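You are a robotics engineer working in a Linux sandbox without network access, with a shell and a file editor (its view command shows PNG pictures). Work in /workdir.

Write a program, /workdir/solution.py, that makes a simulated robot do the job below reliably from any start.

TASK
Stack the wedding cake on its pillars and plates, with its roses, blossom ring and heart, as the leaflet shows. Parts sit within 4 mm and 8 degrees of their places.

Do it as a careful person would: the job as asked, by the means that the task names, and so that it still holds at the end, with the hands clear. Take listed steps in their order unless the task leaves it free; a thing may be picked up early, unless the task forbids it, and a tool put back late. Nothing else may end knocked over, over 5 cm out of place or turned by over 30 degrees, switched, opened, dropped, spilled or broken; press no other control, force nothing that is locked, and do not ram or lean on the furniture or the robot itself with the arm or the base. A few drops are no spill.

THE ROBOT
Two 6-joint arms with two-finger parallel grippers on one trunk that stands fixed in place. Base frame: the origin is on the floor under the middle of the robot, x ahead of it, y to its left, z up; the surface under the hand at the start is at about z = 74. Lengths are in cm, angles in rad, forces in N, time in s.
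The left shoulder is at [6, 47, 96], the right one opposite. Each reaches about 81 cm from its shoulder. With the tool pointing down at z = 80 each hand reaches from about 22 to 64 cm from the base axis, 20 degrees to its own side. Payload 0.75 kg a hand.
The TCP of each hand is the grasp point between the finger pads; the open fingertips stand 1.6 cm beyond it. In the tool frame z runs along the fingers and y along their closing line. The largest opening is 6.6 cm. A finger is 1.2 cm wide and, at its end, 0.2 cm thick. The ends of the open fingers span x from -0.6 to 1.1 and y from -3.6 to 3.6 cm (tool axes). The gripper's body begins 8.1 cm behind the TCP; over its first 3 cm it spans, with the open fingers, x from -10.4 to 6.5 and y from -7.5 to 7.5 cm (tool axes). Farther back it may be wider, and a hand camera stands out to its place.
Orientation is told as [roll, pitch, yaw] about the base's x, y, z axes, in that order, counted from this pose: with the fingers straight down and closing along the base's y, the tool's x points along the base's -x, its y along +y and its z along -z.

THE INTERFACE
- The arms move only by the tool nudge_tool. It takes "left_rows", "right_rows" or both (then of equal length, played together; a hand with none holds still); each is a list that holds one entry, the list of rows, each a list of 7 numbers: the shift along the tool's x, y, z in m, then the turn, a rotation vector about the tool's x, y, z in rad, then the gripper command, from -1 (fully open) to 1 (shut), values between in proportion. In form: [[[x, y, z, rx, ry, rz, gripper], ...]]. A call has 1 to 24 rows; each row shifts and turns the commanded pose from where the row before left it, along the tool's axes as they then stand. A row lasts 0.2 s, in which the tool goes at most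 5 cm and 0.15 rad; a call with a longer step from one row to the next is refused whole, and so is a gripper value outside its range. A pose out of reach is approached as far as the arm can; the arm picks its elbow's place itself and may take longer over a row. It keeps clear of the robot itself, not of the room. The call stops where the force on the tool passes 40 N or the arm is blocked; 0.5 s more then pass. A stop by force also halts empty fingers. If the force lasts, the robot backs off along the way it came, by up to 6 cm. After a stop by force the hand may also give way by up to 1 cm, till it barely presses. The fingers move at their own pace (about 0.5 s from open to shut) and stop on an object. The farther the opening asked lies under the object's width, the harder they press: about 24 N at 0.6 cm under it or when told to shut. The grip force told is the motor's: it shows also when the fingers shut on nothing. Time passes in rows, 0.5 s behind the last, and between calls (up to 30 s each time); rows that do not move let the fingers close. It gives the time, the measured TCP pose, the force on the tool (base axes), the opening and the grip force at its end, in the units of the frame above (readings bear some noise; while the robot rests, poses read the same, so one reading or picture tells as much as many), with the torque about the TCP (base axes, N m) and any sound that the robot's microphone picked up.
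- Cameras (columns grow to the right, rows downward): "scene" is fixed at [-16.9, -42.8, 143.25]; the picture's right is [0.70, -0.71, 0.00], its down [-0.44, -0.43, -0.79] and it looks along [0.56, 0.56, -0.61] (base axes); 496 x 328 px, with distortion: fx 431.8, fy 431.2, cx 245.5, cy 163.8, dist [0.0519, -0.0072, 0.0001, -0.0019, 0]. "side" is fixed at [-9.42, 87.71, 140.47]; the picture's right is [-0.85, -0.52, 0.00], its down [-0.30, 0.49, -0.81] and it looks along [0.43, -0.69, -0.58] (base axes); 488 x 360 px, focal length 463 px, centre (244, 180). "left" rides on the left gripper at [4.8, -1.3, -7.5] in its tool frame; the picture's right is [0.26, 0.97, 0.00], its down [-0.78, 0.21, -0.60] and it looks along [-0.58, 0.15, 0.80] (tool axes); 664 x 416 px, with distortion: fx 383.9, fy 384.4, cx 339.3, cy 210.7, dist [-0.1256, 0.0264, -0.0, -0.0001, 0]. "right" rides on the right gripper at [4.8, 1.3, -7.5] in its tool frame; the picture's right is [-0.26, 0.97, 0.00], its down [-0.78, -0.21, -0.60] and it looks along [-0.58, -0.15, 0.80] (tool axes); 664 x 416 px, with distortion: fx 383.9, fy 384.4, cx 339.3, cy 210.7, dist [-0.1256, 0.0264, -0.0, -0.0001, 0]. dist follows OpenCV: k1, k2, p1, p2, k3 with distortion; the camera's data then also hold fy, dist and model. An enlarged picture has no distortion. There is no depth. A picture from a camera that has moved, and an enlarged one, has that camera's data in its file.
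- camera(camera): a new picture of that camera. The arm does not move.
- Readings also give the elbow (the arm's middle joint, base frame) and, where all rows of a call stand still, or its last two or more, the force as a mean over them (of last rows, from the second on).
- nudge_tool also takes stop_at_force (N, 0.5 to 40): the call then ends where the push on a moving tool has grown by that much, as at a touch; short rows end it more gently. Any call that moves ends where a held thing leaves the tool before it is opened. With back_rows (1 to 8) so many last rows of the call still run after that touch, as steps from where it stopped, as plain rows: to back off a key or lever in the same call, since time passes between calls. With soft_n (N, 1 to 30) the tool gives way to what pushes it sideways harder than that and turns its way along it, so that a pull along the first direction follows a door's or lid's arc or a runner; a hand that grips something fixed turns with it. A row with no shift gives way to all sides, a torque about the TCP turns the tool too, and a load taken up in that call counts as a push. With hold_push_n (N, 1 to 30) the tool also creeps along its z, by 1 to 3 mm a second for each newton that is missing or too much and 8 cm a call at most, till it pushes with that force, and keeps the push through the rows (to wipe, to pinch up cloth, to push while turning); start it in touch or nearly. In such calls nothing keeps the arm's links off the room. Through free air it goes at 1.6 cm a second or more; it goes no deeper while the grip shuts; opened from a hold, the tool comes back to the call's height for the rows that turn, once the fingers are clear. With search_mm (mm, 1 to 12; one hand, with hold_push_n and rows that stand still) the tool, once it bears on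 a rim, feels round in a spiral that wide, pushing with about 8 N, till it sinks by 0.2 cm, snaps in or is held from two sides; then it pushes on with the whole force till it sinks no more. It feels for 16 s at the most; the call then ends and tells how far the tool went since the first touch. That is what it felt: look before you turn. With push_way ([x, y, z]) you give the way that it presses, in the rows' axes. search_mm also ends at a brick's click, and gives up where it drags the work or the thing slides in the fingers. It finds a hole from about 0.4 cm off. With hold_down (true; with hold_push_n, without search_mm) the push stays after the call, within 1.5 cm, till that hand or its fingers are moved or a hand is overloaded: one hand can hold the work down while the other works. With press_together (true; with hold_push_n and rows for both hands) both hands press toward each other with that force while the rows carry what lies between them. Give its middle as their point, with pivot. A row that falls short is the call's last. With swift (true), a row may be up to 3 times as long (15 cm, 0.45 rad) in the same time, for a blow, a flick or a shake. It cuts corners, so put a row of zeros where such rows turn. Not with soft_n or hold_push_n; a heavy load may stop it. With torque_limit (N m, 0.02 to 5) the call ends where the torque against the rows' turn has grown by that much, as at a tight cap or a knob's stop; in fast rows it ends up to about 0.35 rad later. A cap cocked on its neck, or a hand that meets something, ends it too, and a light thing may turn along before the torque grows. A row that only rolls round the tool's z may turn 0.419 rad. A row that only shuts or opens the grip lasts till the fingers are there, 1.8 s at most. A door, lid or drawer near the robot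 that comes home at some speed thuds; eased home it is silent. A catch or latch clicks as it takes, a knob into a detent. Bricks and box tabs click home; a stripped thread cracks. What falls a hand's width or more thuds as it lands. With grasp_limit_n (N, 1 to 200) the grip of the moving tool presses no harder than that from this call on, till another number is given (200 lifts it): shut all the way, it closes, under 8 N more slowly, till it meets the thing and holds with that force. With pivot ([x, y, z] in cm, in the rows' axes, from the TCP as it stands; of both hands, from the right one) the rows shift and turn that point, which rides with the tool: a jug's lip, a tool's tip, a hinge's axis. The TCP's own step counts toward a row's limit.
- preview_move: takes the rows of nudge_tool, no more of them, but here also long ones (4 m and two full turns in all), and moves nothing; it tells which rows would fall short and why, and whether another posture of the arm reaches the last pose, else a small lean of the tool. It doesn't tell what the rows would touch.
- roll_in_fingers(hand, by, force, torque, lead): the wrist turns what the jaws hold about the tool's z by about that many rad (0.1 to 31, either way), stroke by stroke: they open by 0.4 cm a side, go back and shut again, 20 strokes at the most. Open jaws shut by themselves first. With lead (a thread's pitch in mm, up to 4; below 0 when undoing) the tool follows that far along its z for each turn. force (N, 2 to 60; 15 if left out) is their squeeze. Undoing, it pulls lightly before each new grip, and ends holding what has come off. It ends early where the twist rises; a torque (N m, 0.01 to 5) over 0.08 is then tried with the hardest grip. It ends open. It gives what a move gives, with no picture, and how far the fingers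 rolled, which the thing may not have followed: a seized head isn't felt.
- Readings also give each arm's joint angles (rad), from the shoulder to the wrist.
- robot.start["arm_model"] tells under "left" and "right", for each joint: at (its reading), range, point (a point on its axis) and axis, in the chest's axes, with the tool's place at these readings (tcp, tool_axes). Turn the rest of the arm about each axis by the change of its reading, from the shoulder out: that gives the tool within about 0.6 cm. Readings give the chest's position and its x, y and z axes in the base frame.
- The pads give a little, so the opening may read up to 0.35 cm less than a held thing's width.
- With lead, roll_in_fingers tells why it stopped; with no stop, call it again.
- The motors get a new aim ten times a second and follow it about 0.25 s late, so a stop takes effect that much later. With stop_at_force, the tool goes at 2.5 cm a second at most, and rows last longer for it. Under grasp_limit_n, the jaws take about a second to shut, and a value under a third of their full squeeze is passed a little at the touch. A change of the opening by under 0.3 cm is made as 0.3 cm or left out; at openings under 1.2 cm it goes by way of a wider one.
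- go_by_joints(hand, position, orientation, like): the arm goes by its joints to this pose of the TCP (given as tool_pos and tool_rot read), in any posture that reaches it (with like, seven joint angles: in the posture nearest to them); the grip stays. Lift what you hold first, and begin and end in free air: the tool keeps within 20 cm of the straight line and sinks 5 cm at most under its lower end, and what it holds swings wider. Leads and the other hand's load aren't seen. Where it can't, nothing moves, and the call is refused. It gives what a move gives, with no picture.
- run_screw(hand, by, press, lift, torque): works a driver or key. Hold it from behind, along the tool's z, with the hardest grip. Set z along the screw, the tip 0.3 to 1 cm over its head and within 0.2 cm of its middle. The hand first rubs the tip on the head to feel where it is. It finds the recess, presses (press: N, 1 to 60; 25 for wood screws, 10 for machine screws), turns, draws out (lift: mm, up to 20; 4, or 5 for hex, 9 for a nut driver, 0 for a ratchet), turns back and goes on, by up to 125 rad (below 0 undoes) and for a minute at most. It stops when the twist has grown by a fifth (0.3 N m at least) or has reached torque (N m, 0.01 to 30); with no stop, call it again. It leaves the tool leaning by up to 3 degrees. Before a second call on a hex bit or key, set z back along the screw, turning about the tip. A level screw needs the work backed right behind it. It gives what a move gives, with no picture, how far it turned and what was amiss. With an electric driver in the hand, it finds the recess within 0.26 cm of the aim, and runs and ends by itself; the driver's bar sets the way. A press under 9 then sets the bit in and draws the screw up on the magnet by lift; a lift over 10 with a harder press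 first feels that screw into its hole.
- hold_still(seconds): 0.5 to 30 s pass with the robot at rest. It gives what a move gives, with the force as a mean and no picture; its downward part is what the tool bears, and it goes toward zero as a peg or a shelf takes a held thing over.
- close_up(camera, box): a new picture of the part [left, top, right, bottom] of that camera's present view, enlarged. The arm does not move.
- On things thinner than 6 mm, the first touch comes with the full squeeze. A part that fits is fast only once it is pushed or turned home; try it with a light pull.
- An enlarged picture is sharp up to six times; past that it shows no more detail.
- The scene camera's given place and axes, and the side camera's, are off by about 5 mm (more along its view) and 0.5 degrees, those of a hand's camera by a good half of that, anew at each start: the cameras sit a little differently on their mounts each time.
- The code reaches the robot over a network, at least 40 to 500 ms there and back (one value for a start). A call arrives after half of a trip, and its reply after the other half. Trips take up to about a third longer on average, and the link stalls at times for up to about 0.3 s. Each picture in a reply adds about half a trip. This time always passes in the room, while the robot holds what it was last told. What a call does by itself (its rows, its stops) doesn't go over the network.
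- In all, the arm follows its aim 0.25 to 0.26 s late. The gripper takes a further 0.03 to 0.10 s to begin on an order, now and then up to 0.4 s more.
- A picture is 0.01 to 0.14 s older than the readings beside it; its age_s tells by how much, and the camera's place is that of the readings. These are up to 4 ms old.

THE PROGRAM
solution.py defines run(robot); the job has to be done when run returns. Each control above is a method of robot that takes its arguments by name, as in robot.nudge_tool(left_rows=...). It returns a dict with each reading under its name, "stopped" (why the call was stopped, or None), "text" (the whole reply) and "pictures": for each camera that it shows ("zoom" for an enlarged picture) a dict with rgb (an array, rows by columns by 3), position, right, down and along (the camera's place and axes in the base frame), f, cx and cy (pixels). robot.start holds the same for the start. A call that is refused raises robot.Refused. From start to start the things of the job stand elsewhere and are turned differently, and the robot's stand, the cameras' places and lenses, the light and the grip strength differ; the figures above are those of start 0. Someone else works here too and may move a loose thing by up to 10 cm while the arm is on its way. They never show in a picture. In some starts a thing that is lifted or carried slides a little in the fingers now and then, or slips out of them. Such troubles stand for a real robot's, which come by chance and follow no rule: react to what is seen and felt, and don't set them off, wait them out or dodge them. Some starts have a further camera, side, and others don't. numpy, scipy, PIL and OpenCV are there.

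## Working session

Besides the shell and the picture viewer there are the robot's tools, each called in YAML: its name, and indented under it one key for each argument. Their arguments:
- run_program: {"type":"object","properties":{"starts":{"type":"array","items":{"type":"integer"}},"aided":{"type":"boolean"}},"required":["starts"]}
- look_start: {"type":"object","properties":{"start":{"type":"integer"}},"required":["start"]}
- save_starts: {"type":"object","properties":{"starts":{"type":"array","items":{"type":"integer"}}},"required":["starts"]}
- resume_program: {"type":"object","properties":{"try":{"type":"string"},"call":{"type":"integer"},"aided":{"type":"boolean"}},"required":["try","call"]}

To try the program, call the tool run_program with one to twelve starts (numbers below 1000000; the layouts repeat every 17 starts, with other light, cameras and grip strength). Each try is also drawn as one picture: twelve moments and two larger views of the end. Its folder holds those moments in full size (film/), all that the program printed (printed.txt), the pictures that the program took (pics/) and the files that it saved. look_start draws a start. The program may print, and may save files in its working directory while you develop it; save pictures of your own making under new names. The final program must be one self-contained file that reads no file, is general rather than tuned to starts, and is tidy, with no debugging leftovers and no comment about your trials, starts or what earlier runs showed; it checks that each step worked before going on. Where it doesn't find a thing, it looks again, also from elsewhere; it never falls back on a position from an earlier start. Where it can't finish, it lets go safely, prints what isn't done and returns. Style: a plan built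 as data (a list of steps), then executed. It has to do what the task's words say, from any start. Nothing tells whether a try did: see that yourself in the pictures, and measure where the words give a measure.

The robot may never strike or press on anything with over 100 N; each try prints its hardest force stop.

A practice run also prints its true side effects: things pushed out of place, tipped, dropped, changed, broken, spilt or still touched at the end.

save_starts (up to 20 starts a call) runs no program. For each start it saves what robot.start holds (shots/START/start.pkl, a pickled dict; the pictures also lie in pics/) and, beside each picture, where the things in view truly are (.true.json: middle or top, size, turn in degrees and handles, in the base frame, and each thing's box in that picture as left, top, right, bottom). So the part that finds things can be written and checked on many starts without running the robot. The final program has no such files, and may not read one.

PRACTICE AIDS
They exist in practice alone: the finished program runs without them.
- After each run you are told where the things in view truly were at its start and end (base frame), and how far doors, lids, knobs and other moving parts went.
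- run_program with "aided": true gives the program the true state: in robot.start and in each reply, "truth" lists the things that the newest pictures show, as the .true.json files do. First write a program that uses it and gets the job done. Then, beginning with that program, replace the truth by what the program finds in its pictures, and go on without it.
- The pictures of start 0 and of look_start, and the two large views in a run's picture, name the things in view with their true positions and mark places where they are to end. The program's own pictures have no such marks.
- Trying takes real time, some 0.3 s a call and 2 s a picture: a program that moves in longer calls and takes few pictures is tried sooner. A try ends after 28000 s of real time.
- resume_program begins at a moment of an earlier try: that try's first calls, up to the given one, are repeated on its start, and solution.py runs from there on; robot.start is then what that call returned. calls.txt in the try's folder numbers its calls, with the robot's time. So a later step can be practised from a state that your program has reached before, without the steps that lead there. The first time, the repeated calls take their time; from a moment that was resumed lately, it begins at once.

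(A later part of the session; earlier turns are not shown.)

```bash
cd /workdir; cat src/f_arm.py; cat src/i_grasp.py; cat src/k_run.py; cat dl.py dev_inj.py
```

```text
# ---------------------------------------------------------------- an arm

class Trouble(Exception):
    """A step did not go as planned."""


class Lost(Trouble):
    """A part is not where it was believed to be; it was last known at this place."""

    def __init__(self, part, place):
        super().__init__(f"a part ({part.kind}) is not where it should be")
        self.part, self.place = part, place


def white_balance(rgb):
    colours = cv2.blur(rgb, (5, 5)).reshape(-1, 3).astype(float)
    colours = colours[colours.max(1) < 245]
    white = colours[colours.min(1) >= np.percentile(colours.min(1), 92)].mean(0)
    return white.mean() / white


class Arm:
    """Moves an arm by its joint readings, making up for the play that friction leaves in the joints."""

    def __init__(self, robot, hand):
        self.robot, self.hand = robot, hand
        self.lens = robot.start["pictures"][hand]
        self.calibration = Calibration(hand, inverse(read_pose(robot.start, hand)) @ camera_pose(self.lens))
        self.other = self.balance = None
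        self.grip, self.held, self.shunned = -1.0, None, []
        self.read(robot.start)
        self.command, self.bias, self.slack = self.q, np.zeros(6), Slack()

    def read(self, reply):
        self.q = joints_for(self.hand, read_pose(reply, self.hand))
        self.opening = reply[self.hand + "_gripper_width"]

    def tool(self):
        return self.posture().tool()

    def joints(self, tool):
        """The joint readings for a tool pose near the present one."""
        return self.calibration.joints(twisted(tool, -self.slack.twist))

    def posture(self):
        return Posture(self.calibration, self.q, self.opening, self.slack)

    def field_of_view(self):
        """Which directions the camera sees past the fingers, on a grid of slopes from -1 to 1."""
        u, v = np.meshgrid(*[np.linspace(-1, 1, 41)] * 2)
        mount = self.calibration.mount()
        points = carry(mount, 20 * np.c_[u.ravel(), v.ravel(), np.ones(u.size)])
        free = (abs(u) < 0.88) & (abs(v) < 0.55)
        for finger in fingers_of(self.hand, self.opening):
            back = inverse(finger.pose)
            free &= ~finger.shape.hides(carry(back, mount[:3, 3]), carry(back, points), 0.3).reshape(u.shape)
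        return free

    def play(self, q):
        """How far each joint's command leads it while it turns backward, and while it turns forward."""
        load = abs(self.calibration.loads(q).sum(1))
        return np.radians([[-0.1, -0.15 - 0.16 * load[1], -0.25, 0, -0.15, 0], [0.1, 0.55, 0.3, 0, 0.1, 0]])

    def rows_between(self, one, two):
        move = inverse(one) @ two
        turn = Rotation.from_matrix(move[:3, :3]).as_rotvec()
        count = int(max(np.linalg.norm(move[:3, 3]) / 4.8, np.linalg.norm(turn) / 0.145)) + 1
        return [[*(Rotation.from_rotvec(-turn * k / count).apply(move[:3, 3]) / count / 100), *(turn / count), self.grip]
                for k in range(count)]

    def send(self, rows, **options):
        rows = np.array(rows, float).tolist()
        for start in range(0, len(rows), 24):
            reply = self.robot.nudge_tool(**{self.hand + "_rows": [rows[start:start + 24]]}, **options)
            self.read(reply)
            self.other.read(reply)
            short = next((text for name, text in reply.items() if "out of reach" in name), None)
            if reply["stopped"]:
                self.command = self.q
                self.read(self.robot.hold_still(seconds=1.0))
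            elif short:
                self.command = self.q + self.bias
            if self.held and self.opening < 0.25:
                self.command = self.q if start + 24 < len(rows) else self.command
                part, self.held = self.held, None
                raise Lost(part, carry(self.tool(), PAD))
            if reply["stopped"] or short:
                raise Trouble(f"the {self.hand} arm did not get there ({reply['stopped'] or short})")

    def follow(self, path, learn=0.0):
        """Passes through these joint readings, a row each, and learns this share of what it misses at the end."""
        if not np.isfinite(path).all():
            raise Trouble(f"the {self.hand} arm does not reach")
        rows, previous, pose = [], self.q, chain(self.hand, self.command)[0]
        lag = self.command - self.bias - self.q
        for q in path:
            lag = lag + 0.85 * (abs(q - previous) > 0.0006) * (np.where(q < previous, *self.play(q)) - lag)
            previous, before, pose = q, pose, chain(self.hand, q + lag + self.bias)[0]
            rows += self.rows_between(before, pose)
        self.command = previous + lag + self.bias
        self.send(rows + [[0] * 6 + [self.grip]] * 2)
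        self.bias = (self.bias + learn * (previous - self.q).clip(-0.02, 0.02)).clip(-0.05, 0.05)

    def loosen(self, distance):
        """Allows for the calibration's error changing over a short move."""
        self.slack = Slack(0.05 + 0.02 * distance, 0.002 + 0.0005 * distance, self.slack.twist)

    def glide(self, tool, step=0.7, learn=0.0):
        """Goes a short way along a line."""
        start, twist = self.tool(), twist_between(self.tool(), tool)
        distance = np.linalg.norm(twist[:3]) + 5 * np.linalg.norm(twist[3:])
        self.loosen(distance)
        shares = np.linspace(0, 1, int(distance / step) + 2)[1:]
        self.follow([self.joints(twisted(start, share * twist)) for share in shares], learn)

    def settle(self, tool, point, way, tolerance=0.06):
        """Comes to a pose along the way, and again till friction leaves this point of the tool near enough."""
        if apart(self.tool(), tool) > 1.3:
            self.glide(shifted(tool, -0.8 * way), step=0.5)
        self.loosen(0.5)
        for attempt in range(6):
            path = [self.joints(shifted(tool, -back * way)) for back in (0.6, 0.85, 0.6, 0.35, 0.15, 0)]
            self.follow(path, learn=1.5 / (2 + attempt))
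            miss = carry(self.tool(), point) - carry(tool, point)
            if np.linalg.norm(miss - 0.7 * (miss @ way) * way) < tolerance + 0.015 * attempt:
                break

    def set_opening(self, opening, force=200):
        self.grip = float(np.clip(1 - 2 * opening / WIDE_OPEN, -1, 1))
        self.send([[0] * 6 + [self.grip]] * 2, grasp_limit_n=force)

    def frame_around(self, centre, radius):
        """The box of the camera's picture that holds this ball."""
        height, width = self.lens["rgb"].shape[:2]
        local = carry(inverse(self.tool() @ self.calibration.mount()), centre)
        flat = local[:2] / max(local[2], 1.0)
        bend = 1 + self.lens["dist"][0] * (flat @ flat) + self.lens["dist"][1] * (flat @ flat) ** 2
        share = np.clip(2 * radius * self.lens["f"] / max(local[2], 1.0) / height, 0.2, 1)
        half = share * np.array([width, height]) / 2
        middle = np.clip(flat * bend * self.lens["f"] + [self.lens["cx"], self.lens["cy"]], half, [width, height] - half)
        return np.round(np.r_[middle - half, middle + half]).astype(int).tolist()


# ---------------------------------------------------------------- the plan, and the choice of arm and grasp

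AROUND = 24
SYMMETRY = {"large": 4, "small": 4, "middle": 4, "top": 4, "heart": 2}


@dataclass(eq=False)
class Step:
    """Parts of one kind go to these spots of their support, at this height, and sink in by this depth."""
    name: str
    kind: str
    support: str
    spots: np.ndarray
    height: float
    depth: float
    any_turn: bool = False

    @property
    def order(self):
        """In how many turns about its axis a part may sit."""
        return AROUND if self.any_turn else SYMMETRY.get(self.kind, AROUND)


MIDDLE = np.zeros((1, 2))
PLAN = [
    Step("the pink roses", "pink", "bottom", CUPS, CUP_RIM - STEM, STEM),
    Step("the lower red rose", "red", "bottom", MIDDLE, HEIGHT["bottom"] - STEM, STEM),
    Step("the long pillars", "long", "bottom", PEGS["bottom"], ICING["bottom"], 0.94),
    Step("the large plate", "large", "bottom", MIDDLE, ICING["bottom"] + HEIGHT["long"] - PLATE_FEET, PLATE_FEET),
    Step("the middle tier", "middle", "large", MIDDLE, PLATE_FACE, HEIGHT["large"] - PLATE_FACE),
    Step("the upper red rose", "red", "middle", MIDDLE, HEIGHT["middle"] - STEM, STEM),
    Step("the short pillars", "short", "middle", PEGS["middle"], ICING["middle"], 0.94),
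    Step("the small plate", "small", "middle", MIDDLE, ICING["middle"] + HEIGHT["short"] - PLATE_FEET, PLATE_FEET),
    Step("the top tier", "top", "small", MIDDLE, PLATE_FACE, HEIGHT["small"] - PLATE_FACE),
    Step("the blossom ring", "ring", "top", MIDDLE, ICING["top"], HEIGHT["top"] - ICING["top"]),
    Step("the heart", "heart", "top", MIDDLE, HEIGHT["top"] - STEM, STEM),
]

HOLDS = {  # the pads' height on the part, its width there, the first and every how many directions serve, a cost
    "pink": [(2.3, 2.65, 0, 1, 0)], "red": [(2.6, 3.1, 0, 1, 0)],
    "long": [(5.0, 1.8, 0, 1, 0), (3.8, 1.8, 0, 1, 0.3)], "short": [(3.4, 1.8, 0, 1, 0), (2.6, 1.8, 0, 1, 0.3)],
    "large": [(2.2, 1.42, 0, 6, 0)], "small": [(2.2, 1.42, 0, 6, 0)],
    "middle": [(HEIGHT["middle"] - 0.85, 1.58, 0, 1, 0)], "top": [(HEIGHT["top"] - 0.85, 1.58, 0, 1, 0)],
    "ring": [(0.72, 3.76, 0, 1, 0)], "heart": [(3.3, 0.58, 0, 12, 0), (3.9, 4.2, 6, 12, 0.6), (1.35, 1.34, 0, 1, 2)]}
TILTS = np.radians([0, 15, 30, 42, 54, 66, 78, 90, 120, 150])
STABLE_LEANS = {"pink": [56, 110], "red": [56, 110], "heart": [95], "long": [0, 90], "short": [0, 90]}
STAND_OFF, HOVER = 4.0, 1.5


@dataclass
class Handling:
    """Which arm takes a part, at which tool pose in the part's frame, and to which spot."""
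    arm: Arm
    part: Thing
    grasp: np.ndarray
    width: float
    gap: float
    spot: int
    aim: np.ndarray  # the tool pose that is being worked toward


def grasps(kind):
    """Tool poses in a part's frame, their costs and whether the part's sides suit, by hold, tilt, roll and direction."""
    hold, tilt, roll, direction = np.meshgrid(range(len(HOLDS[kind])), TILTS, (0, np.pi), range(AROUND), indexing="ij")
    height, _, first, every, cost = np.moveaxis(np.array(HOLDS[kind])[hold], -1, 0)
    turn = tool_turn(direction * 2 * np.pi / AROUND, tilt, roll)
    cost = np.where((tilt > 0) | (roll == 0), cost + 0.7 * (tilt - 0.55) ** 2 + 0.2 * roll, np.inf)
    return frame(height[..., None] * UP - turn @ PAD, turn), cost, direction % every == first


def working_costs(arm, room, tools, opening, rise, costs, care=1.0):
    """Adds what it costs an arm to come to these tool poses along its fingers and to rise from them."""
    stages = [tools, tools @ frame([0, 0, -STAND_OFF]), shifted(tools, rise * UP), tools @ frame([0, 0, -1.5])]
    costs = costs + np.mean([awkwardness(arm.calibration.joints(stage), care) for stage in stages], 0)
    for tool in arm.shunned:
        costs += np.exp(-(((tools - tool) * [1.3, 1.3, 1.3, 0.25]) ** 2).sum((-1, -2)))
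    for stage in stages:
        free = np.isfinite(costs)
        if free.any():
            spare = room.clearance(arm.hand, stage[free], opening)
            costs[free] += np.where(spare > 0.04, 1.5 * ramp(spare, 0.7, 0) ** 2, np.inf)
    return costs


def hold_costs(arm, room, kind, pose, gap, rise, any_turn=False, care=1.0):
    """What each grasp costs at a part's pose, with the jaws this much wider than the part."""
    tools, costs, suits = grasps(kind)
    costs = np.where(suits | any_turn, costs, np.inf)
    return np.array([working_costs(arm, room, pose @ tools[k], hold[1] + gap, rise, costs[k] / 2, care)
                     for k, hold in enumerate(HOLDS[kind])])


def seat_costs(arm, room, step, seat):
    """What each grasp costs at a seat, with the part turned in the best of the ways in which it may sit."""
    costs = hold_costs(arm, room, step.kind, seat, 0.9, step.depth + HOVER, step.any_turn)
    if step.kind == "heart":  # by its collar it can be moved, but not set in
        costs[-1] = np.inf
    costs = costs.reshape(*costs.shape[:-1], step.order, -1).min(-2)
    if step.kind == "top":  # its square hole is not seen before it is lifted
        costs[:] = costs.max(-1, keepdims=True)
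    return np.tile(costs, step.order)


def grazing(kind, pose, care=1.0):
    """The pose by which a part's grasps are tried; the fingertips may touch down beside a lying heart, or at need."""
    return shifted(pose, 0.6 * ((kind == "heart" and lean_of(pose) > 1.2) + 1 - care) * UP)


def same_poses(part):
    """The poses in which a part's model fills the same room, with a round part's y level."""
    if part.kind in SYMMETRY:
        poses = [part.pose]
    else:
        poses = [pointing(part.place, part.pose[:3, 2])]
    if part.kind in ("long", "short"):
        poses.append(pointing(carry(part.pose, HEIGHT[part.kind] * UP), -part.pose[:3, 2]))
    elif part.kind == "heart":
        poses.append(part.pose @ standing((0, 0, 0), np.pi))
    return [pose for pose in poses if pose[2, 2] > -0.6] or poses


def choose_handling(bench, step, parts, seats, care):
    """Pairs parts with seats (given by spot) so that all is easiest, and gives the pair to do first, or None.

    Without seats it gives the easiest way to pick up one of the parts.
    """
    options = {}
    for arm in bench.arms.values():
        room, clear = bench.room(arm, alone=True), bench.room(arm, without=parts, alone=True)
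        places = {spot: seat_costs(arm, clear, step, seat) for spot, seat in seats.items()} or {None: 0.0}
        spare_reach = 0.03 * np.linalg.norm(bench.cake.place - SHOULDER[arm.hand]) * (len(parts) > len(seats) > 0)
        for index, part in enumerate(parts):
            for pose, gap in itertools.product(same_poses(part), (1.6, 0.9)):
                picks = hold_costs(arm, room, step.kind, grazing(step.kind, pose, care), gap, 3.0, care=care)
                picks += 1.6 - gap - spare_reach
                for spot, place in places.items():
                    total = picks + place
                    best = np.unravel_index(total.argmin(), total.shape)
                    if total[best] < options.get((index, spot), [np.inf])[0]:
                        grasp, width = grasps(step.kind)[0][best], HOLDS[step.kind][best[0]][1]
                        handling = Handling(arm, part, grasp, width, gap, spot, pose @ grasp)
                        options[index, spot] = total[best], 2 * picks[best] - total[best], handling, pose
    spots = list(seats) or [None]
    table = [[options.get((index, spot), [50])[0] for spot in spots] for index in range(len(parts))]
    pairs = [(index, spots[column]) for index, column in zip(*linear_sum_assignment(table))]
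    feasible = [options[pair] for pair in pairs if pair in options]
    if not feasible:
        return None
    *_, handling, pose = min(feasible, key=lambda option: option[1])
    handling.part.pose = pose
    return handling


def onward_test(bench, step, seats):
    """A function that tells for resting poses of a part whether a hand could take it from there to one of the seats."""
    def test(poses):
        onward = np.zeros(len(poses), bool)
        for arm, room, holds, width in ways:
            tools = np.array([grazing(step.kind, pose) for pose in poses])[:, None] @ holds
            tried = (tools[..., 2, 2] < -0.5) & (abs(tools[..., 2, 1]) < 0.3) & ~onward[:, None]
            if tried.any():
                costs = working_costs(arm, room, tools[tried], width + 1.6, 3.0, np.zeros(tried.sum()))
                onward[tried.nonzero()[0][costs < 2.0]] = True
        return onward

    ways = []
    for arm in bench.arms.values():
        room, (tools, _, suits) = bench.room(arm, alone=True), grasps(step.kind)
        usable = suits & np.isfinite([seat_costs(arm, room, step, seat) for seat in seats]).any(0)
        ways += [(arm, room, tools[k][usable[k]], hold[1]) for k, hold in enumerate(HOLDS[step.kind])]
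    return test


def parking(bench, arm, onward):
    """A tool pose that lays the held part on a free spot, if it can be, on one from which it can go on; or None."""
    def laid(spins):
        rests = np.array([turn for spin in spins for turn in turns(STABLE_LEANS.get(part.kind, [0]), 12, spin=spin)])
        feet = np.c_[(rests @ part.shape.centre)[:, :2], (part.shape.corners @ rests[:, 2].T).min(0)]
        return frame(thinned(spots, 80)[:, None] - feet, rests).reshape(-1, 4, 4)

    def test(some):
        extra = working_costs(arm, room, tools[some], arm.opening + 1.0, 4.0, np.zeros(len(some)))
        free = np.isfinite(extra)
        if free.any():
            extra[free] += 3 * ~onward(settled[some][free])
        return extra

    part, room, floor = arm.held, bench.room(arm, alone=True), floor_under(bench.things)
    spots = bench.centre[:2] + np.mgrid[-22:14:2.0, -46:47:2.0].reshape(2, -1).T
    radius = np.linalg.norm(part.shape.corners[:, :2], axis=1).max() if part.kind in LARGE else part.shape.radius
    around = spots[:, None] + np.vstack([circle(share * (radius + 1), 12, share) for share in (0.2, 0.65, 1)])
    heights = floor(around[:, :24].reshape(-1, 2)).reshape(len(spots), -1)
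    free = (np.ptp(heights, axis=1) < 0.1) & (heights[:, 0] < TRAY_TOP + 0.1)
    free &= spots[:, 0] > bench.edge + (radius if part.kind in LARGE else radius + 2.5)
    free &= room.gaps(np.dstack([around, np.tile(heights[:, :1] + 0.6, 36)])).min(1) > 0.55
    spots, order = np.c_[spots, heights[:, 0] + 0.2][free], 4 if part.kind in LARGE else 12
    poses = laid(np.pi / 2 + np.arange(order) * 2 * np.pi / order)
    settled = laid([np.pi / 2] * order) if part.kind == "heart" else poses  # it falls flat
    tools = poses @ inverse(part.pose)
    costs = awkwardness(arm.calibration.joints(tools)) + 0.03 * abs(poses[:, 1, 3]) - poses[:, 2, 2] + tools[:, 2, 2]
    best = first_fit(costs + 0.6 * abs(poses[:, 2, 0]) * (part.kind == "heart"), test, most=1200)
    return None if best is None else tools[best]


def run(robot):
    job = Job(robot)
    try:
        job.survey()
        job.execute(PLAN)
    except (Trouble, robot.Refused, ValueError) as trouble:
        print(f"Stopped, as {trouble}. Not done:", ", ".join(step.name for step in PLAN if job.free_spots(step)))
    job.withdraw()
import pickle,time,sys,os
from PIL import Image
import core
from core import *
np.set_printoptions(precision=2,suppress=True,linewidth=200)
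class Replay:
        s.L=pickle.load(open(path+'/log.pkl','rb'));s.start=s.L[0][2];s.k=0
    def __getattr__(s,n):
        def f(**k):
            s.k+=1
            if s.k>=len(s.L): raise EOFError
            assert s.L[s.k][0]==n,(s.k,n,s.L[s.k][0]);return s.L[s.k][2]
        return f
def rawviews(path):
    R=Replay(path);B=Bench(R);V=[]
    for n,k,r in R.L[1:]:
        if n=='close_up':
            a=B.arms[k['camera']];p=r['pictures']['zoom'];a.q=joints_for(a.hand,camera_pose(p)@inverse(a.calibration.given_mount))
            if a.balance is None: a.balance=white_balance(p['rgb'])
            V.append(View(a.hand,p,{h:e.posture() for h,e in B.arms.items()},a.balance))
        else:
            for a in B.arms.values():
                a.read(r)
                if a.hand+'_rows' in k: a.slack=Slack()
    return B,V,R.start.get('truth')
def draw(view,things,scene=(),z=1,box=None,fingers=False,gamma=1):
    im=(255*(view.image/255)**gamma).astype(np.uint8);x0=y0=0
    if box is not None: x0,y0,x1,y1=[int(b) for b in box];x0=max(x0,0);y0=max(y0,0);im=im[y0:y1,x0:x1]
    im=cv2.resize(im,None,fx=z,fy=z,interpolation=cv2.INTER_CUBIC if z>=1 else cv2.INTER_AREA)
    sc=list(dict.fromkeys([*scene,*things]))
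    for t in list(things)+(view.grippers if fingers else []):
        ln=view.outline(t,sc)
        for p in ln.pixels:
            cv2.circle(im,tuple(np.round(((p-[x0,y0]+0.5)*z-0.5)*16).astype(int).tolist()),10,(255,0,0) if t.holder is None else (0,255,255),-1,cv2.LINE_AA,4)
    return im
def grid(ims,out='view/a.png',cols=3):
    H=max(i.shape[0] for i in ims);W=max(i.shape[1] for i in ims);M=np.zeros((H*((len(ims)+cols-1)//cols),W*cols,3),np.uint8)
    for k,i in enumerate(ims): M[k//cols*H:k//cols*H+i.shape[0],k%cols*W:k%cols*W+i.shape[1]]=i
    Image.fromarray(M).save(out)
def truthpose(t):
    kind={'bot':'bottom','pin':'pink','red':'red','lon':'long','lar':'large','mid':'middle','sho':'short'}[t['name'][:3]]
    return kind,np.array(t['centre']),t
def calib(path):
    B,V,T=rawviews(path);F=[spot_cake(v) for v in V[:-16]];k=[i for i,f in enumerate(F) if f][0]
    B.cake=cake=Thing('bottom',F[k][0]).expect(spread([3,3,0.01],[0.001,0.001,0.1]));B.things=[cake];U={h:[] for h in HANDS}
    for h in HANDS:
        X=[]
        for v in [v for v in V[k+1:] if v.hand==h][:-8]:
            v.refresh();f=spot_cake(v)
            if f: X.append((v,*f[1:]));U[h].append(v)
        calibrate_on_marks(X,cake);fit(U[h],[cake],loose=[cake] if h=='left' else [],calibrate=True,slide=0.9,reach=(0.4,0.3,0.2))
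    C=U['left']+U['right'];fit(C,[cake],loose=[cake],calibrate=True)
    S=[v for h in HANDS for v in [v for v in V if v.hand==h][-8:]]
    for v in V: v.refresh()
    return B,C,S,T,k
import gzip,json
def _ts(s,d): s.__dict__.update(d);s.shape=SHAPES[s.kind]
Thing.__setstate__=_ts
def load(path): return pickle.load(gzip.open(path+'/log.pkl.gz'))
def picfile(path,LOG,call):
    F=sorted((f for f in os.listdir(path+'/pics') if f.endswith('_zoom.png')),key=lambda f:int(f.split('_')[0]))
    return f'{path}/pics/'+F[sum(n=='close_up' for n,_,_ in LOG[:call])]
def getfit(path,k,L=None):
    LOG,FITS=L or load(path);views,things,scene,loose,kw=pickle.loads(FITS[k][1])
    for v in views:
        rgb=np.array(Image.open(picfile(path,LOG,v.call)).convert('RGB'))
        v.image=cv2.convertScaleAbs(cv2.GaussianBlur(rgb.astype(np.float32),(0,0),0.8)*np.float32(v.balance/np.min(v.balance)))
    return views,things,scene,loose,kw
def showfit(path,ks,z=0.6,cols=4,pre=False,last=None,gamma=0.75):
    L=load(path);ims=[]
    for k in ks:
        views,things,scene,loose,kw=getfit(path,k,L)
        if not pre: fit(views,things,scene,loose,**kw)
        ims+=[draw(v,things,scene,z=z,gamma=gamma) for v in (views[-last:] if last else views)]
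    grid(ims,cols=cols)
class Replay2:
        s.path=path;s.L=load(path)[0];s.k=0;s.start=s.L[0][2]
        for c,p in s.start['pictures'].items(): p['rgb']=np.zeros(p['rgb'],np.uint8)
    def __getattr__(s,n):
        def f(**k):
            s.k+=1
            if s.k>=len(s.L): raise EOFError
            assert s.L[s.k][0]==n,(s.k,n,s.L[s.k][0]);r=s.L[s.k][2]
            if n=='close_up': r={'pictures':{'zoom':dict(r['pictures']['zoom'],rgb=np.array(Image.open(picfile(s.path,s.L,s.k)).convert('RGB')))}}
            return r
        return f
def state(path,k=-1,upto=None):
    """Job as it was at fit k, with the arms as read at call upto"""
    R=Replay2(path);L=load(path);J=Job(R);_,cal=pickle.load(open(path+'/survey.pkl','rb'))
    views,things,scene,loose,kw=getfit(path,k,L);fit(views,things,scene,loose,**kw)
    J.things=scene;J.cake=scene[0];J.unknown=[];J.doubt=(0.25,0.007);J.edge=max(18,J.cake.place[0]-20)
    for t in scene:
        if t.seat: t.seat=([s for s in PLAN if s.name==t.seat[0]][0],t.seat[1])
    for h,a in J.arms.items():
        a.calibration,a.balance=cal[h];a.held=next((t for t in scene if t.holder==h),None)
        for n,_,r in L[0][:upto]:
            if h+'_tool_pos' in r: a.read(r)
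    return J

# ---- injected tests
CASES={(37.0,14.85):'pink',(37.83,15.04):None,(36.61,5.15):'long',(34.75,10.55):'short',(33,9.86):'ring',(32.91,19.84):'shift',(34.97,0.45):'heart',(38.98,11.87):'red'}
DONE=set()
def case(J): return CASES[min(CASES,key=lambda c:np.linalg.norm(np.array(c)-C0[0][:2]))]
C0=[];wrap(Job,'survey',after=lambda J,r,n:(C0.append(J.cake.place.copy()),note('CASE',case(J))))
def _drop(J,h,step,views,aim):
    if case(J)==step.kind and 'drop' not in DONE:
        DONE.add('drop');arm=h.arm;seat=J.seat(step,h.spot)[:3,3];inw=(J.support(step).place-seat)*[1,1,0]
        off={'pink':3.3*unit(inw),'long':2.0*about(2,np.pi)@unit(inw),'short':1.4*about(2,1.3)@unit(inw)}.get(step.kind,np.array([0,2.4*SIDE[arm.hand],0]))
        arm.glide(shifted(arm.tool(),off));part,arm.held=arm.held,None;arm.set_opening(arm.opening+1.5);note('INJECT drop');raise Lost(part,carry(arm.tool(),PAD))
wrap(Job,'line_up',before=_drop)
def _chk(J,step,spot,part,views):
    if case(J) in(None,'pink','shift') and step.name not in DONE: DONE.add(step.name);note('INJECT doubt');raise Lost(part,part.place)
wrap(Job,'check',before=_chk)
def _shift(J,h):
    if case(J)=='shift' and h.part.kind in('red','large') and h.part.kind not in DONE:
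        DONE.add(h.part.kind);note('INJECT shift')
        for t in J.stacked(): t.pose=shifted(t.pose,[5,-2,0] if h.part.kind=='red' else [2,6,0])
wrap(Job,'pick',before=_shift)
```

```bash
cd /workdir; cat src/e_room.py; ls runs/023 runs/023/* | head -40; cat t39.py t47.py t56.py
```

```text
# ---------------------------------------------------------------- clearance, routes and viewpoints

def skin(solid, step):
    """Points all over a solid that is lofted between two four-cornered rings."""
    def shares(one, two):
        return np.linspace(0, 1, int(np.ceil(np.linalg.norm(two - one, axis=-1).max() / step)) + 1)

    low, high = solid.rings
    points = []
    for share in shares(low, high):
        a, b, c, d = low + share * (high - low)
        u, v = shares(a, b)[:, None, None], shares(a, d)[:, None]
        sheet = (1 - v) * (a + u * (b - a)) + v * (d + u * (c - d))
        points += [sheet.reshape(-1, 3)] if share in (0, 1) else [sheet[0], sheet[-1], sheet[1:-1, 0], sheet[1:-1, -1]]
    return np.vstack(points)


def gripper_skin():
    """Rows of: a point of the shut gripper, how it moves with the opening, and the room that it wants."""
    blade, knuckle, heel = SHAPES["finger+"].solids
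    finger_points = np.vstack([skin(blade, 0.7), knuckle.rings[:, ::2].reshape(-1, 3), skin(heel, 1.7)])
    body = np.vstack([skin(solid, 2.3) for solid in SHAPES["hand"].solids])
    points = np.vstack([finger_points, finger_points * [1, -1, 1], body])
    travel = np.r_[np.full(len(finger_points), 0.5), np.full(len(finger_points), -0.5), np.zeros(len(body))]
    return np.c_[points, travel, 0.5 * ramp(points[:, 2], 0, -9)]


GRIPPER_SKIN = gripper_skin()
FAR = 2.5
REST = np.array([-0.15, -0.2, 1.75, 0.0, 1.35, 0.0])
ALOFT = np.array([-0.1, 1.15, 0.0, 1.45])
DETOURS = np.array([  # up, toward the shoulder, back along the fingers
    (3, 0, 0), (7, 0, 0), (6, 5, 0), (13, 0, 0), (12, 8, 0), (20, 4, 0), (20, 14, 0), (3, 12, 0), (28, 10, 0),
    (1, 0, 5), (4, 0, 10)])


def arm_points(hand, tools):
    """The elbow and the wrist for these tool poses."""
    q = np.nan_to_num(joints_for(hand, tools))
    elbow = SHOULDER[hand] + about(2, -SIDE[hand] * q[..., 0]) @ about(1, q[..., 1]) @ UPPER_ARM
    return elbow, tools[..., :3, 3] - WRIST_TO_TCP * tools[..., :3, 2]


def gripper_bodies(tool, opening):
    return [(SHAPES["hand"], tool), *((finger.shape, tool @ finger.pose) for finger in fingers_of(None, opening))]


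def arm_bodies(hand, tool, opening):
    elbow, wrist = arm_points(hand, tool)
    return [*gripper_bodies(tool, opening), (SHAPES["link"], pointing(elbow, wrist - elbow)),
            (SHAPES["link"], pointing(SHOULDER[hand], elbow - SHOULDER[hand]))]


class Room:
    """The table, the robot's stand and some bodies, each given as a shape and its pose."""

    def __init__(self, bodies):
        self.bodies = []
        for shape, pose in [(SHAPES["stand"], frame()), *bodies]:
            corners = carry(pose, shape.corners)
            self.bodies.append((shape, inverse(pose), corners.min(0), corners.max(0)))

    def gaps(self, points, far=FAR):
        x, y, z = columns = np.ascontiguousarray(points.reshape(-1, 3).T, np.float32)
        gaps = np.minimum(z - TABLE, far)
        least, most = columns.min(1) - far, columns.max(1) + far
        for shape, back, low, high in self.bodies:
            if (low < most).all() and (high > least).all():
                low, high = np.float32(low - far), np.float32(high + far)
                near = np.flatnonzero((z < high[2]) & (z > low[2]) & (x > low[0]) & (x < high[0])
                                      & (y > low[1]) & (y < high[1]))
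                if len(near):
                    gaps[near] = np.minimum(gaps[near], shape.distance(carry(back, columns[:, near].T), far))
        return gaps.reshape(points.shape[:-1])

    def clearance(self, hand, tools, opening, load=None):
        """The room to spare around an arm, and what it holds, at each of these tool poses."""
        points = GRIPPER_SKIN[:, :3] + np.outer(GRIPPER_SKIN[:, 3], [0, opening, 0])
        spare = (self.gaps(carry(tools, points), FAR + 0.5) - GRIPPER_SKIN[:, 4]).min(-1)
        elbow, wrist = arm_points(hand, tools)
        forearm = wrist[..., None, :] + np.linspace(0, 1, 7)[:, None] * (elbow - wrist)[..., None, :]
        spare = np.minimum(spare, self.gaps(forearm, FAR + 4).min(-1) - 4)
        if load is not None:
            spare = np.minimum(spare, self.gaps(carry(tools @ load.pose, load.shape.skin)).min(-1))
        return spare

    def in_sight(self, eyes, points):
        """Whether each point can be seen from each eye."""
        towards = eyes[:, None] - points
        reach = np.minimum(0.35 * np.arange(1, 17) ** 1.45, np.linalg.norm(towards, axis=-1, keepdims=True) - 3)
        return self.gaps(points[:, None] + unit(towards)[..., None, :] * reach[..., None], 0.1).min(-1) > 0


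def awkwardness(q, care=1.0):
    """Zero for an easy posture, growing toward the joints' limits and the arm's singular postures."""
    spare = np.minimum(q - JOINT_LOW, JOINT_HIGH - q).min(-1)
    spare = np.minimum.reduce([spare - 0.08 * care, q[..., 2] - 0.5 * care, q[..., 4] - 0.22 * care])
    return np.where(spare > 0, ramp(spare, 0.35, 0) ** 2, np.inf)


def first_fit(costs, test, batch=24, most=720):
    """The index with the least cost after adding test(indices), which is slow and never below zero."""
    order = np.argsort(costs)[:min(most, np.isfinite(costs).sum())]
    best, least = None, np.inf
    for start in range(0, len(order), batch):
        some = order[start:start + batch]
        if costs[some[0]] >= least:
            break
        total = costs[some] + test(some)
        if total.min() < least:
            best, least = some[total.argmin()], total.min()
    return best


def gazes(arm, target, distances, elevations, rolls=(0.0, 0.7, -0.7, np.pi), aims=(0.3, 0.6), headings=24):
    """Tool poses from which the hand's camera looks at the target."""
    heading, distance, elevation, roll, aim = (grid.ravel() for grid in np.meshgrid(
        np.arange(headings) * 2 * np.pi / headings, distances, np.radians(elevations), rolls, aims))
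    sight = tool_turn(heading, np.pi / 2 - elevation, roll)
    turn = sight @ about(1, aim)
    tools = frame(target - sight[:, :, 2] * distance[:, None] - turn @ arm.calibration.mount()[:3, 3], turn)
    return tools[np.isfinite(awkwardness(arm.calibration.joints(tools)))]


def sight_lines(arm, tools, points):
    """For each tool pose and point, the direction toward it over the distance; zero where the camera misses it."""
    cameras = tools @ arm.calibration.mount()
    local = carry(inverse(cameras), points)
    u, v = (local[..., k] / local[..., 2].clip(1e-3) for k in (0, 1))
    column, row = (np.round((flat + 1) * 20).astype(int).clip(0, 40) for flat in (u, v))
    towards = points - cameras[:, None, :3, 3]
    return towards / (towards ** 2).sum(-1, keepdims=True) * arm.field_of_view()[row, column][..., None]


def insight(lines):
    """What sight lines tell about where their points are, as information matrices."""
    return (lines ** 2).sum(-1)[..., None, None] * np.eye(3) - lines[..., :, None] * lines[..., None, :]


def best_gaze(arm, room, screens, tools, points, known):
    """The tool pose with a clear way in the room that, past the screens, tells most about the points; and that."""
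    def gain(lines):
        squares = (np.swapaxes(lines, 0, 1) @ axes) ** 2
        grown = sizes[:, None] + squares.sum(-1, keepdims=True)
        return np.log((grown / sizes[:, None]).prod(-1) * (1 - (squares / grown).sum(-1))).mean(0)

    def test(some):
        open_lines = lines[some] * screens.in_sight(carry(tools[some], eye[None])[:, 0], points)[..., None]
        spare = room.clearance(arm.hand, tools[some], arm.opening)
        return np.where(spare > 1.8, gains[some] - gain(open_lines), np.inf)

    eye, q = arm.calibration.mount()[:3, 3], arm.calibration.joints(tools)
    (sizes, axes), lines = np.linalg.eigh(known), sight_lines(arm, tools, points)
    gains = gain(lines)
    costs = 0.01 * (abs(q - arm.q) * [3, 3, 2, 1, 1, 1]).max(1) + 0.1 * awkwardness(q) - gains
    for _ in range(8):
        best = first_fit(costs, test)
        if best is None:
            break
        if find_route(arm, room, REST, q[best], margins=[1.7]) is not None:
            shown = screens.in_sight(carry(tools[best], eye)[None], points)[0]
            return tools[best], insight(lines[best] * shown[:, None])
        costs[np.linalg.norm(tools - tools[best], axis=(1, 2)) < 6] = np.inf
    return None, 0.0


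def leg(arm, start, end, straight):
    """Closely spaced joint readings from one posture to another, by the joints or along a line."""
    one, two = arm.calibration.tool(start), arm.calibration.tool(end)
    twist = twist_between(one, two)
    count = int(max(np.linalg.norm(twist[:3]) / 1.5, abs(end - start).max() / 0.06)) + 1
    shares = np.arange(1, count + 1)[:, None] / count
    if not straight:
        return start + shares * (end - start)
    path = np.array([arm.calibration.joints(twisted(one, share * twist)) for share in shares[:-1]] + [end])
    smooth = abs(np.diff(np.vstack([start, path]), axis=0)).max() < 0.25
    return path if smooth and np.isfinite(awkwardness(path[:-1])).all() else None


def paced(path, speed):
    """Every so many readings of a path, starting and ending gently."""
    count = int(np.ceil(len(path) / speed)) + 2
    steps = np.minimum(np.arange(1, count + 1), np.arange(count, 0, -1)).clip(None, 2.5)
    marks = np.cumsum(steps) / steps.sum() * len(path) - 1
    return np.array([np.interp(marks, np.arange(len(path)), angles) for angles in path.T]).T


def find_route(arm, room, start, goal, margins=(1.7, 1.0, 0.5)):
    """A clear way between two postures, as a list of joint readings, or None. What is held stays level if it can."""
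    def raised(tool):
        ways = np.array([UP, unit((SHOULDER[arm.hand] - tool[:3, 3]) * [1, 1, 0]), -tool[:3, 2]])
        vias = [arm.calibration.joints(shifted(tool, shift)) for shift in DETOURS @ ways]
        return [[]] + [[via] for via in vias if np.isfinite(awkwardness(via))]

    def passage(one, two, straight):
        """A leg and the least room along it; near the ends, less is wanted."""
        key = (one.tobytes(), two.tobytes(), straight)
        if key not in tried:
            path, least = leg(arm, one, two, straight), -np.inf
            if path is not None:
                tools = np.array([arm.calibration.tool(q) for q in path])
                away = np.linalg.norm(tools[:, None, :3, 3] - ends[:, :3, 3], axis=-1)
                spare = room.clearance(arm.hand, tools, arm.opening, arm.held)
                least = spare[spare < (at_ends - 0.15 + 0.25 * (away - 1).clip(0)).min(1)].min(initial=np.inf)
            tried[key] = path, least
        return tried[key]

    ends = np.array([arm.calibration.tool(start), arm.calibration.tool(goal)])
    at_ends, tried = room.clearance(arm.hand, ends, arm.opening, arm.held), {}
    overhead = [np.r_[q[0], ALOFT, q[5]] for q in (start, goal)]
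    ways = [[start, *first, *between, *last, goal] for first in raised(ends[0]) for last in raised(ends[1])
            for between in ([], [REST], overhead)]
    ways.sort(key=lambda way: (abs(np.diff(way, axis=0)) * [3, 3, 2, 1, 1, 1]).max(1).sum() + 0.05 * len(way))
    for margin, straight, way in itertools.product(margins, (True, False) if arm.held else (False,), ways):
        if all(passage(one, two, straight)[1] >= margin for one, two in zip(way, way[1:])):
            return np.vstack([passage(one, two, straight)[0] for one, two in zip(way, way[1:])])
    return None
from dl import *
path=sys.argv[1];L=load(path)[0];ks=[k for k in range(int(sys.argv[2]),int(sys.argv[3])) if L[k][0]=='close_up'];print(ks)
ims=[cv2.putText(cv2.resize(np.array(Image.open(picfile(path,L,k)).convert('RGB')),None,fx=0.55,fy=0.55,interpolation=cv2.INTER_AREA),str(k),(4,18),0,0.6,(255,0,0),2) for k in ks]
grid(ims[:16],cols=4)
from dl import *
# crops around a place in all pictures, and the arms' least clearance from it
path=sys.argv[1];kind=sys.argv[2];P=np.array(sys.argv[3].split(','),float);a,b=map(int,sys.argv[4:6]);L=load(path)[0];_,cal=pickle.load(open(path+'/survey.pkl','rb'))
room=Room([(SHAPES[kind],frame(P))]);room.bodies=room.bodies[1:];ims=[];pose={h:read_pose(L[0][2],h) for h in HANDS};op={}
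for k,(n,kw,r) in enumerate(L[:b]):
    for h in HANDS:
        if h+'_rows' in kw and k>=a:
            T=[pose[h]]
            for row in kw[h+'_rows'][0]: T.append(T[-1]@frame(np.array(row[:3])*100,Rotation.from_rotvec(row[3:6]).as_matrix()))
            end=read_pose(r,h);tw=twist_between(T[-1],end);T=[cal[h][0].tool(joints_for(h,twisted(t,tw*min(1,i/2)))) for i,t in enumerate(T)]
            pts=carry(np.array(T),GRIPPER_SKIN[:,:3]+np.outer(GRIPPER_SKIN[:,3],[0,r[h+'_gripper_width'],0])).reshape(-1,3);d=SHAPES[kind].distance(pts-P,9)
            if d.min()<3.5: print(k,h,'min %.1f'%d.min(),'row',d.argmin()//len(GRIPPER_SKIN),'of',len(T),GRIPPER_SKIN[d.argmin()%len(GRIPPER_SKIN),:3])
        if h+'_tool_pos' in r: pose[h]=read_pose(r,h)
    if n=='close_up' and k>=a:
        p=r['pictures']['zoom'];h=kw['camera'];c=cal[h][0];C=c.tool(joints_for(h,pose[h]))@c.mount();l=carry(inverse(C),P+2*UP);u=l[:2]/l[2]*p['f']+[p['cx'],p['cy']];H,W=p['rgb'][:2]
        if l[2]>0 and 0<u[0]<W and 0<u[1]<H:
            im=np.array(Image.open(picfile(path,L,k)).convert('RGB'));s=p['f']/l[2]*16;c=cv2.resize(cv2.getRectSubPix(im,(int(s),int(s)),tuple(map(float,u))),(160,160));cv2.circle(c,(80,80),3,(255,0,0));ims.append(cv2.putText(c,str(k),(4,18),0,0.6,(255,0,0),2))
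grid(ims[-40:],cols=8)
from dl import *
path=sys.argv[1];L=load(path)[0]
for i in range(int(sys.argv[2]),int(sys.argv[3])):
    n,k,r=L[i]
    if n!='close_up':
        h='left' if 'left_rows' in k else 'right'
        print(i,n,h,len(k.get(h+'_rows',[[]])[0]),r[h+'_tool_pos'],r[h+'_tool_rot'],r[h+'_force'],r[h+'_gripper_width'],'q',r[h+'_joint angles'],(r['stopped'] or '')[:30],r.get('heard'))
    else: print(i,n,k)ls: cannot access 'runs/023': No such file or directory
ls: cannot access 'runs/023/*': No such file or directory
```

```bash
cd /workdir; ls runs | tail -20; ls runs/023_*37* | head; for s in 37 38 48; do echo == $s; grep -v "fit#\|glide\|settle\|observe\|shut" runs/023*_$s/notes.txt | cut -c1-220 | tail -32; done
```

```text
020_start31
020_start32
020_start33
021_start29
022_start34
022_start35
022_start36
022_start37
022_start38
022_start42
022_start46
022_start48
023_start34
023_start35
023_start36
023_start37
023_start38
023_start42
023_start46
023_start48
calls.txt
film
film.png
log.pkl.gz
notes.txt
pics
printed.txt
solution.py
survey.pkl
== 37
== 38
== 48grep: runs/023*_37/notes.txt: No such file or directory
grep: runs/023*_38/notes.txt: No such file or directory
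grep: runs/023*_48/notes.txt: No such file or directory
```

```bash
cd /workdir; for s in 37 38 48; do echo == $s; grep -v "fit#\|glide\|settle\|observe\|shut\|regain\|CHECK True" runs/023_start$s/notes.txt | cut -c1-230 | grep -A12 -m1 "INJECT\|TROUBLE"; done
```

```text
== 37
232 TROUBLE a part (red) is not where it should be [34.77 10.22 81.12]  ['execute', 'advance', 'check']
235 ON CAKE
254 FOUND [('short', array([ 35.76, -11.52,  74.88]), 1), ('red', array([34.79, 10.48, 81.14]), 2)] missing []
254 PICK long right [ 40.81 -11.74  74.87] lean 1 tilt 30  spot 3 gap 1.6
289 PICK long right [42.64 -4.28 74.87] lean 0 tilt 30  spot 2 gap 1.6
313 PICK long left [40.97 26.29 74.85] lean 0 tilt 30  spot 0 gap 1.6
345 PICK long left [51.92 26.72 74.97] lean 91 tilt 78  spot 1 gap 1.6
377 PICK large right [ 28.06 -22.24  74.87] lean 0 tilt 30  spot 0 gap 1.6
409   JAM
431 PICK middle left [45.69 47.92 74.84] lean 0 tilt 15  spot 0 gap 1.6
466 PICK red left [24.99 26.37 74.78] lean 0 tilt 30  spot 0 gap 1.6
494 PICK short right [ 35.76 -11.52  74.88] lean 1 tilt 30  spot 0 gap 1.6
515 INJECT drop
== 38
687 INJECT drop
687 TROUBLE a part (ring) is not where it should be [ 32.56  11.04 103.1 ] held ['execute', 'advance', 'place', '_drop']
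691 ON CAKE
709   CHECK False 0.35 [ 3.73 13.23  0.95 -7.91 -2.68 -0.  ]
709 FOUND [('short', array([35.79,  7.12, 91.59]), 0), ('ring', array([ 33.37,  11.1 , 100.5 ]), 8)] missing []
709 PICK ring left [ 33.37  11.1  100.5 ] lean 8 tilt 0  spot 0 gap 1.6
727 TROUBLE the left arm cannot bring the part to its place ['execute', 'advance', 'place', 'bring', 'hover_pose']
727 SET DOWN
733 TROUBLE a part (ring) is not where it should be [ 32.59  10.76 101.14]  ['execute', 'recover', 'set_down']
736 ON CAKE
791 EVERYWHERE
864 ON CAKE
881 FOUND [('right tray', array([ 31.  , -17.38,  73.91]), 0), ('heart', array([ 23.75, -11.05,  74.89]), 1)] missing ['ring']
== 48
224 INJECT drop
224 TROUBLE a part (red) is not where it should be [44.88  7.01 85.43] held ['execute', 'advance', 'place', '_drop']
228 ON CAKE
246   CHECK False 0.52 [  3.16 -25.58  -7.55   3.77   1.08   0.  ]
246 FOUND [('short', array([ 45.35, -10.1 ,  74.83]), 0), ('red', array([44.86,  7.03, 80.41]), 4)] missing []
246 PICK red left [44.86  7.03 80.41] lean 4 tilt 30  spot 0 gap 1.6
279 PICK long right [ 50.06 -10.45  74.83] lean 0 tilt 42  spot 3 gap 1.6
310 PICK long right [53.04 -4.48 74.84] lean 0 tilt 30  spot 2 gap 1.6
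347 PICK long left [49.13 29.96 74.81] lean 0 tilt 30  spot 0 gap 1.6
374 PICK long left [50.   26.45 74.83] lean 0 tilt 30  spot 1 gap 1.6
403 PICK large right [ 38.27 -22.48  74.85] lean 0 tilt 42  spot 0 gap 1.6
435   JAM
458 PICK middle left [53.9  45.45 74.76] lean 0 tilt 15  spot 0 gap 1.6
```

```bash
cd /workdir; grep -v "glide\|settle" runs/023_start37/notes.txt | cut -c1-230 | awk '$1>=225 && $1<=254'; echo; grep -v "glide\|settle" runs/023_start37/notes.txt | cut -c1-200 | awk '$1>=515 && $1<=620'; python t39.py runs/023_start37 515 540
```

```text
225    fit#29 3 bot 0.64/84 red 0.55/17 moved [ 0.27 -0.06 -0.03  0.15 -0.59 -0.46] slack [-0.1   0.09 -0.33  0.2  -0.05 -0.07]
225    observe 0.55 [ 0.13  0.3  17.3   0.64 -0.56  0.  ]
228    fit#30 2 bot 0.55/47 red 0.32/3 moved [ 0.9   0.5   0.44  0.8   0.24 -0.52] slack [ 0.01  0.54 -0.78  0.27 -0.03 -0.02]
228    fit#31 2 bot 0.55/47 red 0.51/4 moved [ 3.36  0.27 -1.13  0.72  6.36 -0.19] slack [ 0.03  0.56 -0.8   0.27 -0.02 -0.01]
228    fit#32 2 bot 0.55/47 red 0.51/4 moved [ 0.11 -0.03 -0.13  0.11  0.29  0.08] slack [ 0.05  0.58 -0.82  0.28 -0.01 -0.  ]
228   regain 0.51 slid [1.3  0.5  0.62] [0.88 8.04 0.07]
228    observe 0.51 [ 0.03 -3.64  0.07 -7.31 -1.04  0.  ]
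232    fit#33 2 bot 0.50/56 red 0.33/5 moved [ 0.5   0.6  -0.32 -0.79  2.63 -0.3 ] slack [-0.16  0.   -0.56  0.36  0.02  0.06]
232   CHECK False 0.35 [ 0.15 -3.34 -0.59 -9.14 -1.41  0.  ]
232 TROUBLE a part (red) is not where it should be [34.77 10.22 81.12]  ['execute', 'advance', 'check']
235 ON CAKE
254    fit#34 6 bot 0.46/256 moved [ 7.68  1.5   0.18  0.06 -0.02 -1.35] slack [-0.94  1.17  0.83 -0.38 -0.02 -0.06]
254   CHECK True 0.43 [ 0.35 -0.73 -0.36  1.79  0.4  -0.  ]
254 FOUND [('short', array([ 35.76, -11.52,  74.88]), 1), ('red', array([34.79, 10.48, 81.14]), 2)] missing []
254 PICK long right [ 40.81 -11.74  74.87] lean 1 tilt 30  spot 3 gap 1.6

515 INJECT drop
515 TROUBLE a part (short) is not where it should be [36.21  7.53 96.42] held ['execute', 'advance', 'place', '_drop']
519 ON CAKE
541    fit#89 6 bot 0.41/148 lar 0.60/48 mid 0.67/164 lon 0.57/14 moved [ 0.12 -0.46  0.04 -0.15 -0.07 -0.02] slack [-0.44  0.32 -1.3  -0.11  0.13 -0.01]
562    fit#90 7 bot 0.45/225 lef 0.62/51 rig 0.65/77 sma 0.69/45 lar 0.60/49 mid 0.71/146 top 0.58/39 rin 0.56/13 lon 0.54/24 moved [ 0.12 -0.46  0.04 -0.15 -0.07 -0.02] slack [-0.51 -0.56 -1.9   0.18
589 EVERYWHERE
[521, 525, 529, 532, 538]
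```

View /workdir/view/a.png

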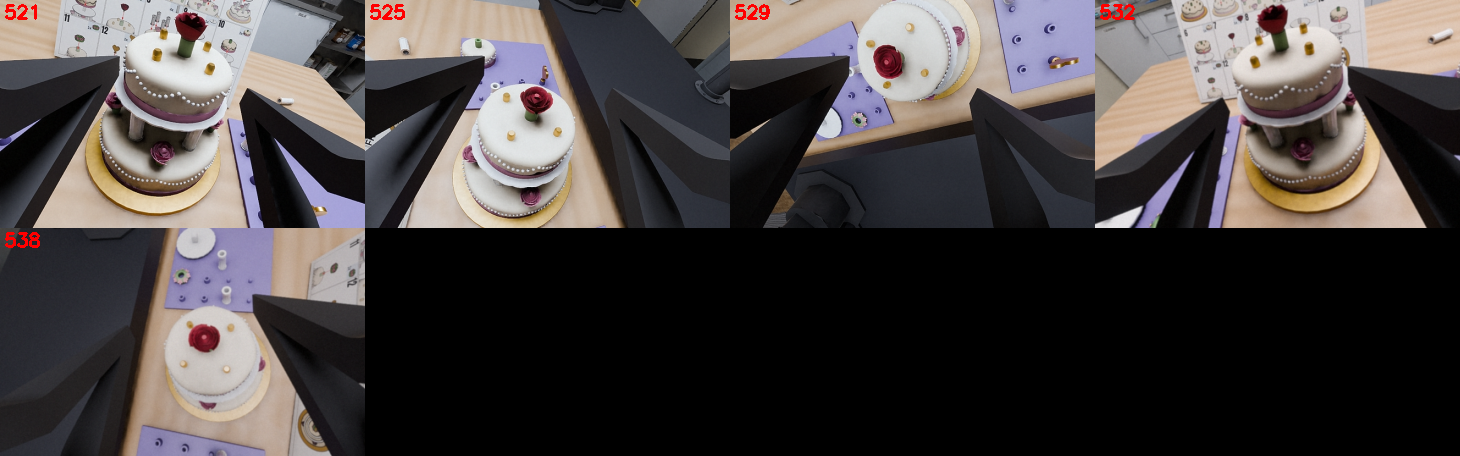

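```bash
cd /workdir; grep -v "fit#\|glide\|settle\|observe\|shut\|regain\|CHECK True" runs/023_start42/notes.txt | cut -c1-200 | head -24; echo; grep -v "glide\|settle" runs/023_start38/notes.txt | cut -c1-200 | awk '$1>=687 && $1<=760'; python t39.py runs/023_start38 690 757
```

```text
133 SURVEY missing ['short'] [43.12 -0.23 74.01] -0.5289515200578032 edge 23.74028394110887
133 CASE heart
133 TROUBLE not all parts were found []
135 EVERYWHERE
239 FOUND [('short', array([ 44.03, -15.21,  74.85]), 1), ('heart', array([ 34.92, -22.02,  74.94]), 1)] missing ['short']
239 PICK pink right [ 40.14 -16.25  74.79] lean 1 tilt 30  spot 3 gap 1.6
264 PICK pink right [ 40.43 -21.47  74.84] lean 0 tilt 30  spot 0 gap 1.6
294 PICK pink left [39.2  18.26 74.78] lean 0 tilt 30  spot 1 gap 1.6
324 PICK pink left [39.03 23.51 74.87] lean 0 tilt 30  spot 2 gap 1.6
355 PICK red left [33.54 18.04 74.89] lean 1 tilt 30  spot 0 gap 1.6
383 PICK long right [ 50.81 -21.33  74.86] lean 0 tilt 30  spot 1 gap 1.6
420 PICK long right [ 50.25 -14.34  74.82] lean 0 tilt 30  spot 3 gap 1.6
455 PICK long left [49.4  18.55 74.86] lean 1 tilt 30  spot 0 gap 1.6
484 PICK long left [49.19 23.68 74.84] lean 0 tilt 30  spot 2 gap 1.6
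515 PICK large right [ 38.63 -32.47  74.83] lean 0 tilt 15  spot 0 gap 1.6
550 PICK middle left [52.79 39.79 74.82] lean 0 tilt 15  spot 0 gap 1.6
579 STOP stopped in row 6 (left hand): the force on the tool passed its limit at 40 N (the readings are from after the stop); the commanded pose is now the measured one None
580 SET DOWN
588 TROUBLE a part (middle) is not where it should be [48.3  30.86 75.07]  ['execute', 'recover', 'set_down']
622 EVERYWHERE
666 STACK MOVED? [43.12 -0.23 74.01]
683 STACK AT [43.22 -0.21 74.  ] -1.3469121283325147
732 FOUND [('short', array([ 45.88, -21.44,  74.76]), 1), ('heart', array([ 35.08, -21.89,  74.92]), 1)] missing ['short']
732 PICK middle left [48.42 30.93 74.8 ] lean 0 tilt 30  spot 0 gap 1.6

687 INJECT drop
687 TROUBLE a part (ring) is not where it should be [ 32.56  11.04 103.1 ] held ['execute', 'advance', 'place', '_drop']
691 ON CAKE
709    fit#127 6 bot 0.33/105 lar 0.65/42 mid 0.41/38 top 0.40/115 sma 0.55/42 sho 0.60/10 moved [ 0.46  0.17 -0.03  0.01  0.03 -0.05] slack [ 0.61 -0.14 -3.48 -0.44  0.08  0.03]
709   CHECK False 0.35 [ 3.73 13.23  0.95 -7.91 -2.68 -0.  ]
709 FOUND [('short', array([35.79,  7.12, 91.59]), 0), ('ring', array([ 33.37,  11.1 , 100.5 ]), 8)] missing []
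709 PICK ring left [ 33.37  11.1  100.5 ] lean 8 tilt 0  spot 0 gap 1.6
713    fit#128 1 rin 0.40/4 moved [-7.53 -3.65  0.02  0.02 -0.01 -0.47] slack [ 0.43  0.21 -0.11  0.   -0.01  0.  ]
717   shut 3.58
727    fit#129 3 top 0.59/29 sma 0.49/3 rin 0.47/23 moved [ 0.03  0.64 -4.58 -5.69 -1.88 -0.03] slack [ 1.   -1.24 -0.47 -0.01 -0.08 -0.01]
727    fit#130 3 top 0.59/29 sma 0.44/3 rin 0.49/24 moved [-0.36  0.23  0.71 -0.4  -0.21  0.45] slack [ 0.58 -1.49 -0.39  0.1  -0.05  0.  ]
727   regain 0.49 slid [ 0.13  0.77 -3.84] [-7.73 -2.22  0.09]
727 TROUBLE the left arm cannot bring the part to its place ['execute', 'advance', 'place', 'bring', 'hover_pose']
727 SET DOWN
733 TROUBLE a part (ring) is not where it should be [ 32.59  10.76 101.14]  ['execute', 'recover', 'set_down']
736 ON CAKE
754    fit#131 6 bot 0.29/103 lar 0.64/41 mid 0.38/36 top 0.36/110 sma 0.54/42 sho 0.61/10 moved [ 0.15  0.5   0.01 -0.    0.03 -0.03] slack [-0.61 -0.28 -5.06 -0.3  -0.27 -0.06]
[692, 696, 699, 701, 704, 708, 712, 720, 725, 726, 737, 741, 744, 746, 749, 753, 756]
```

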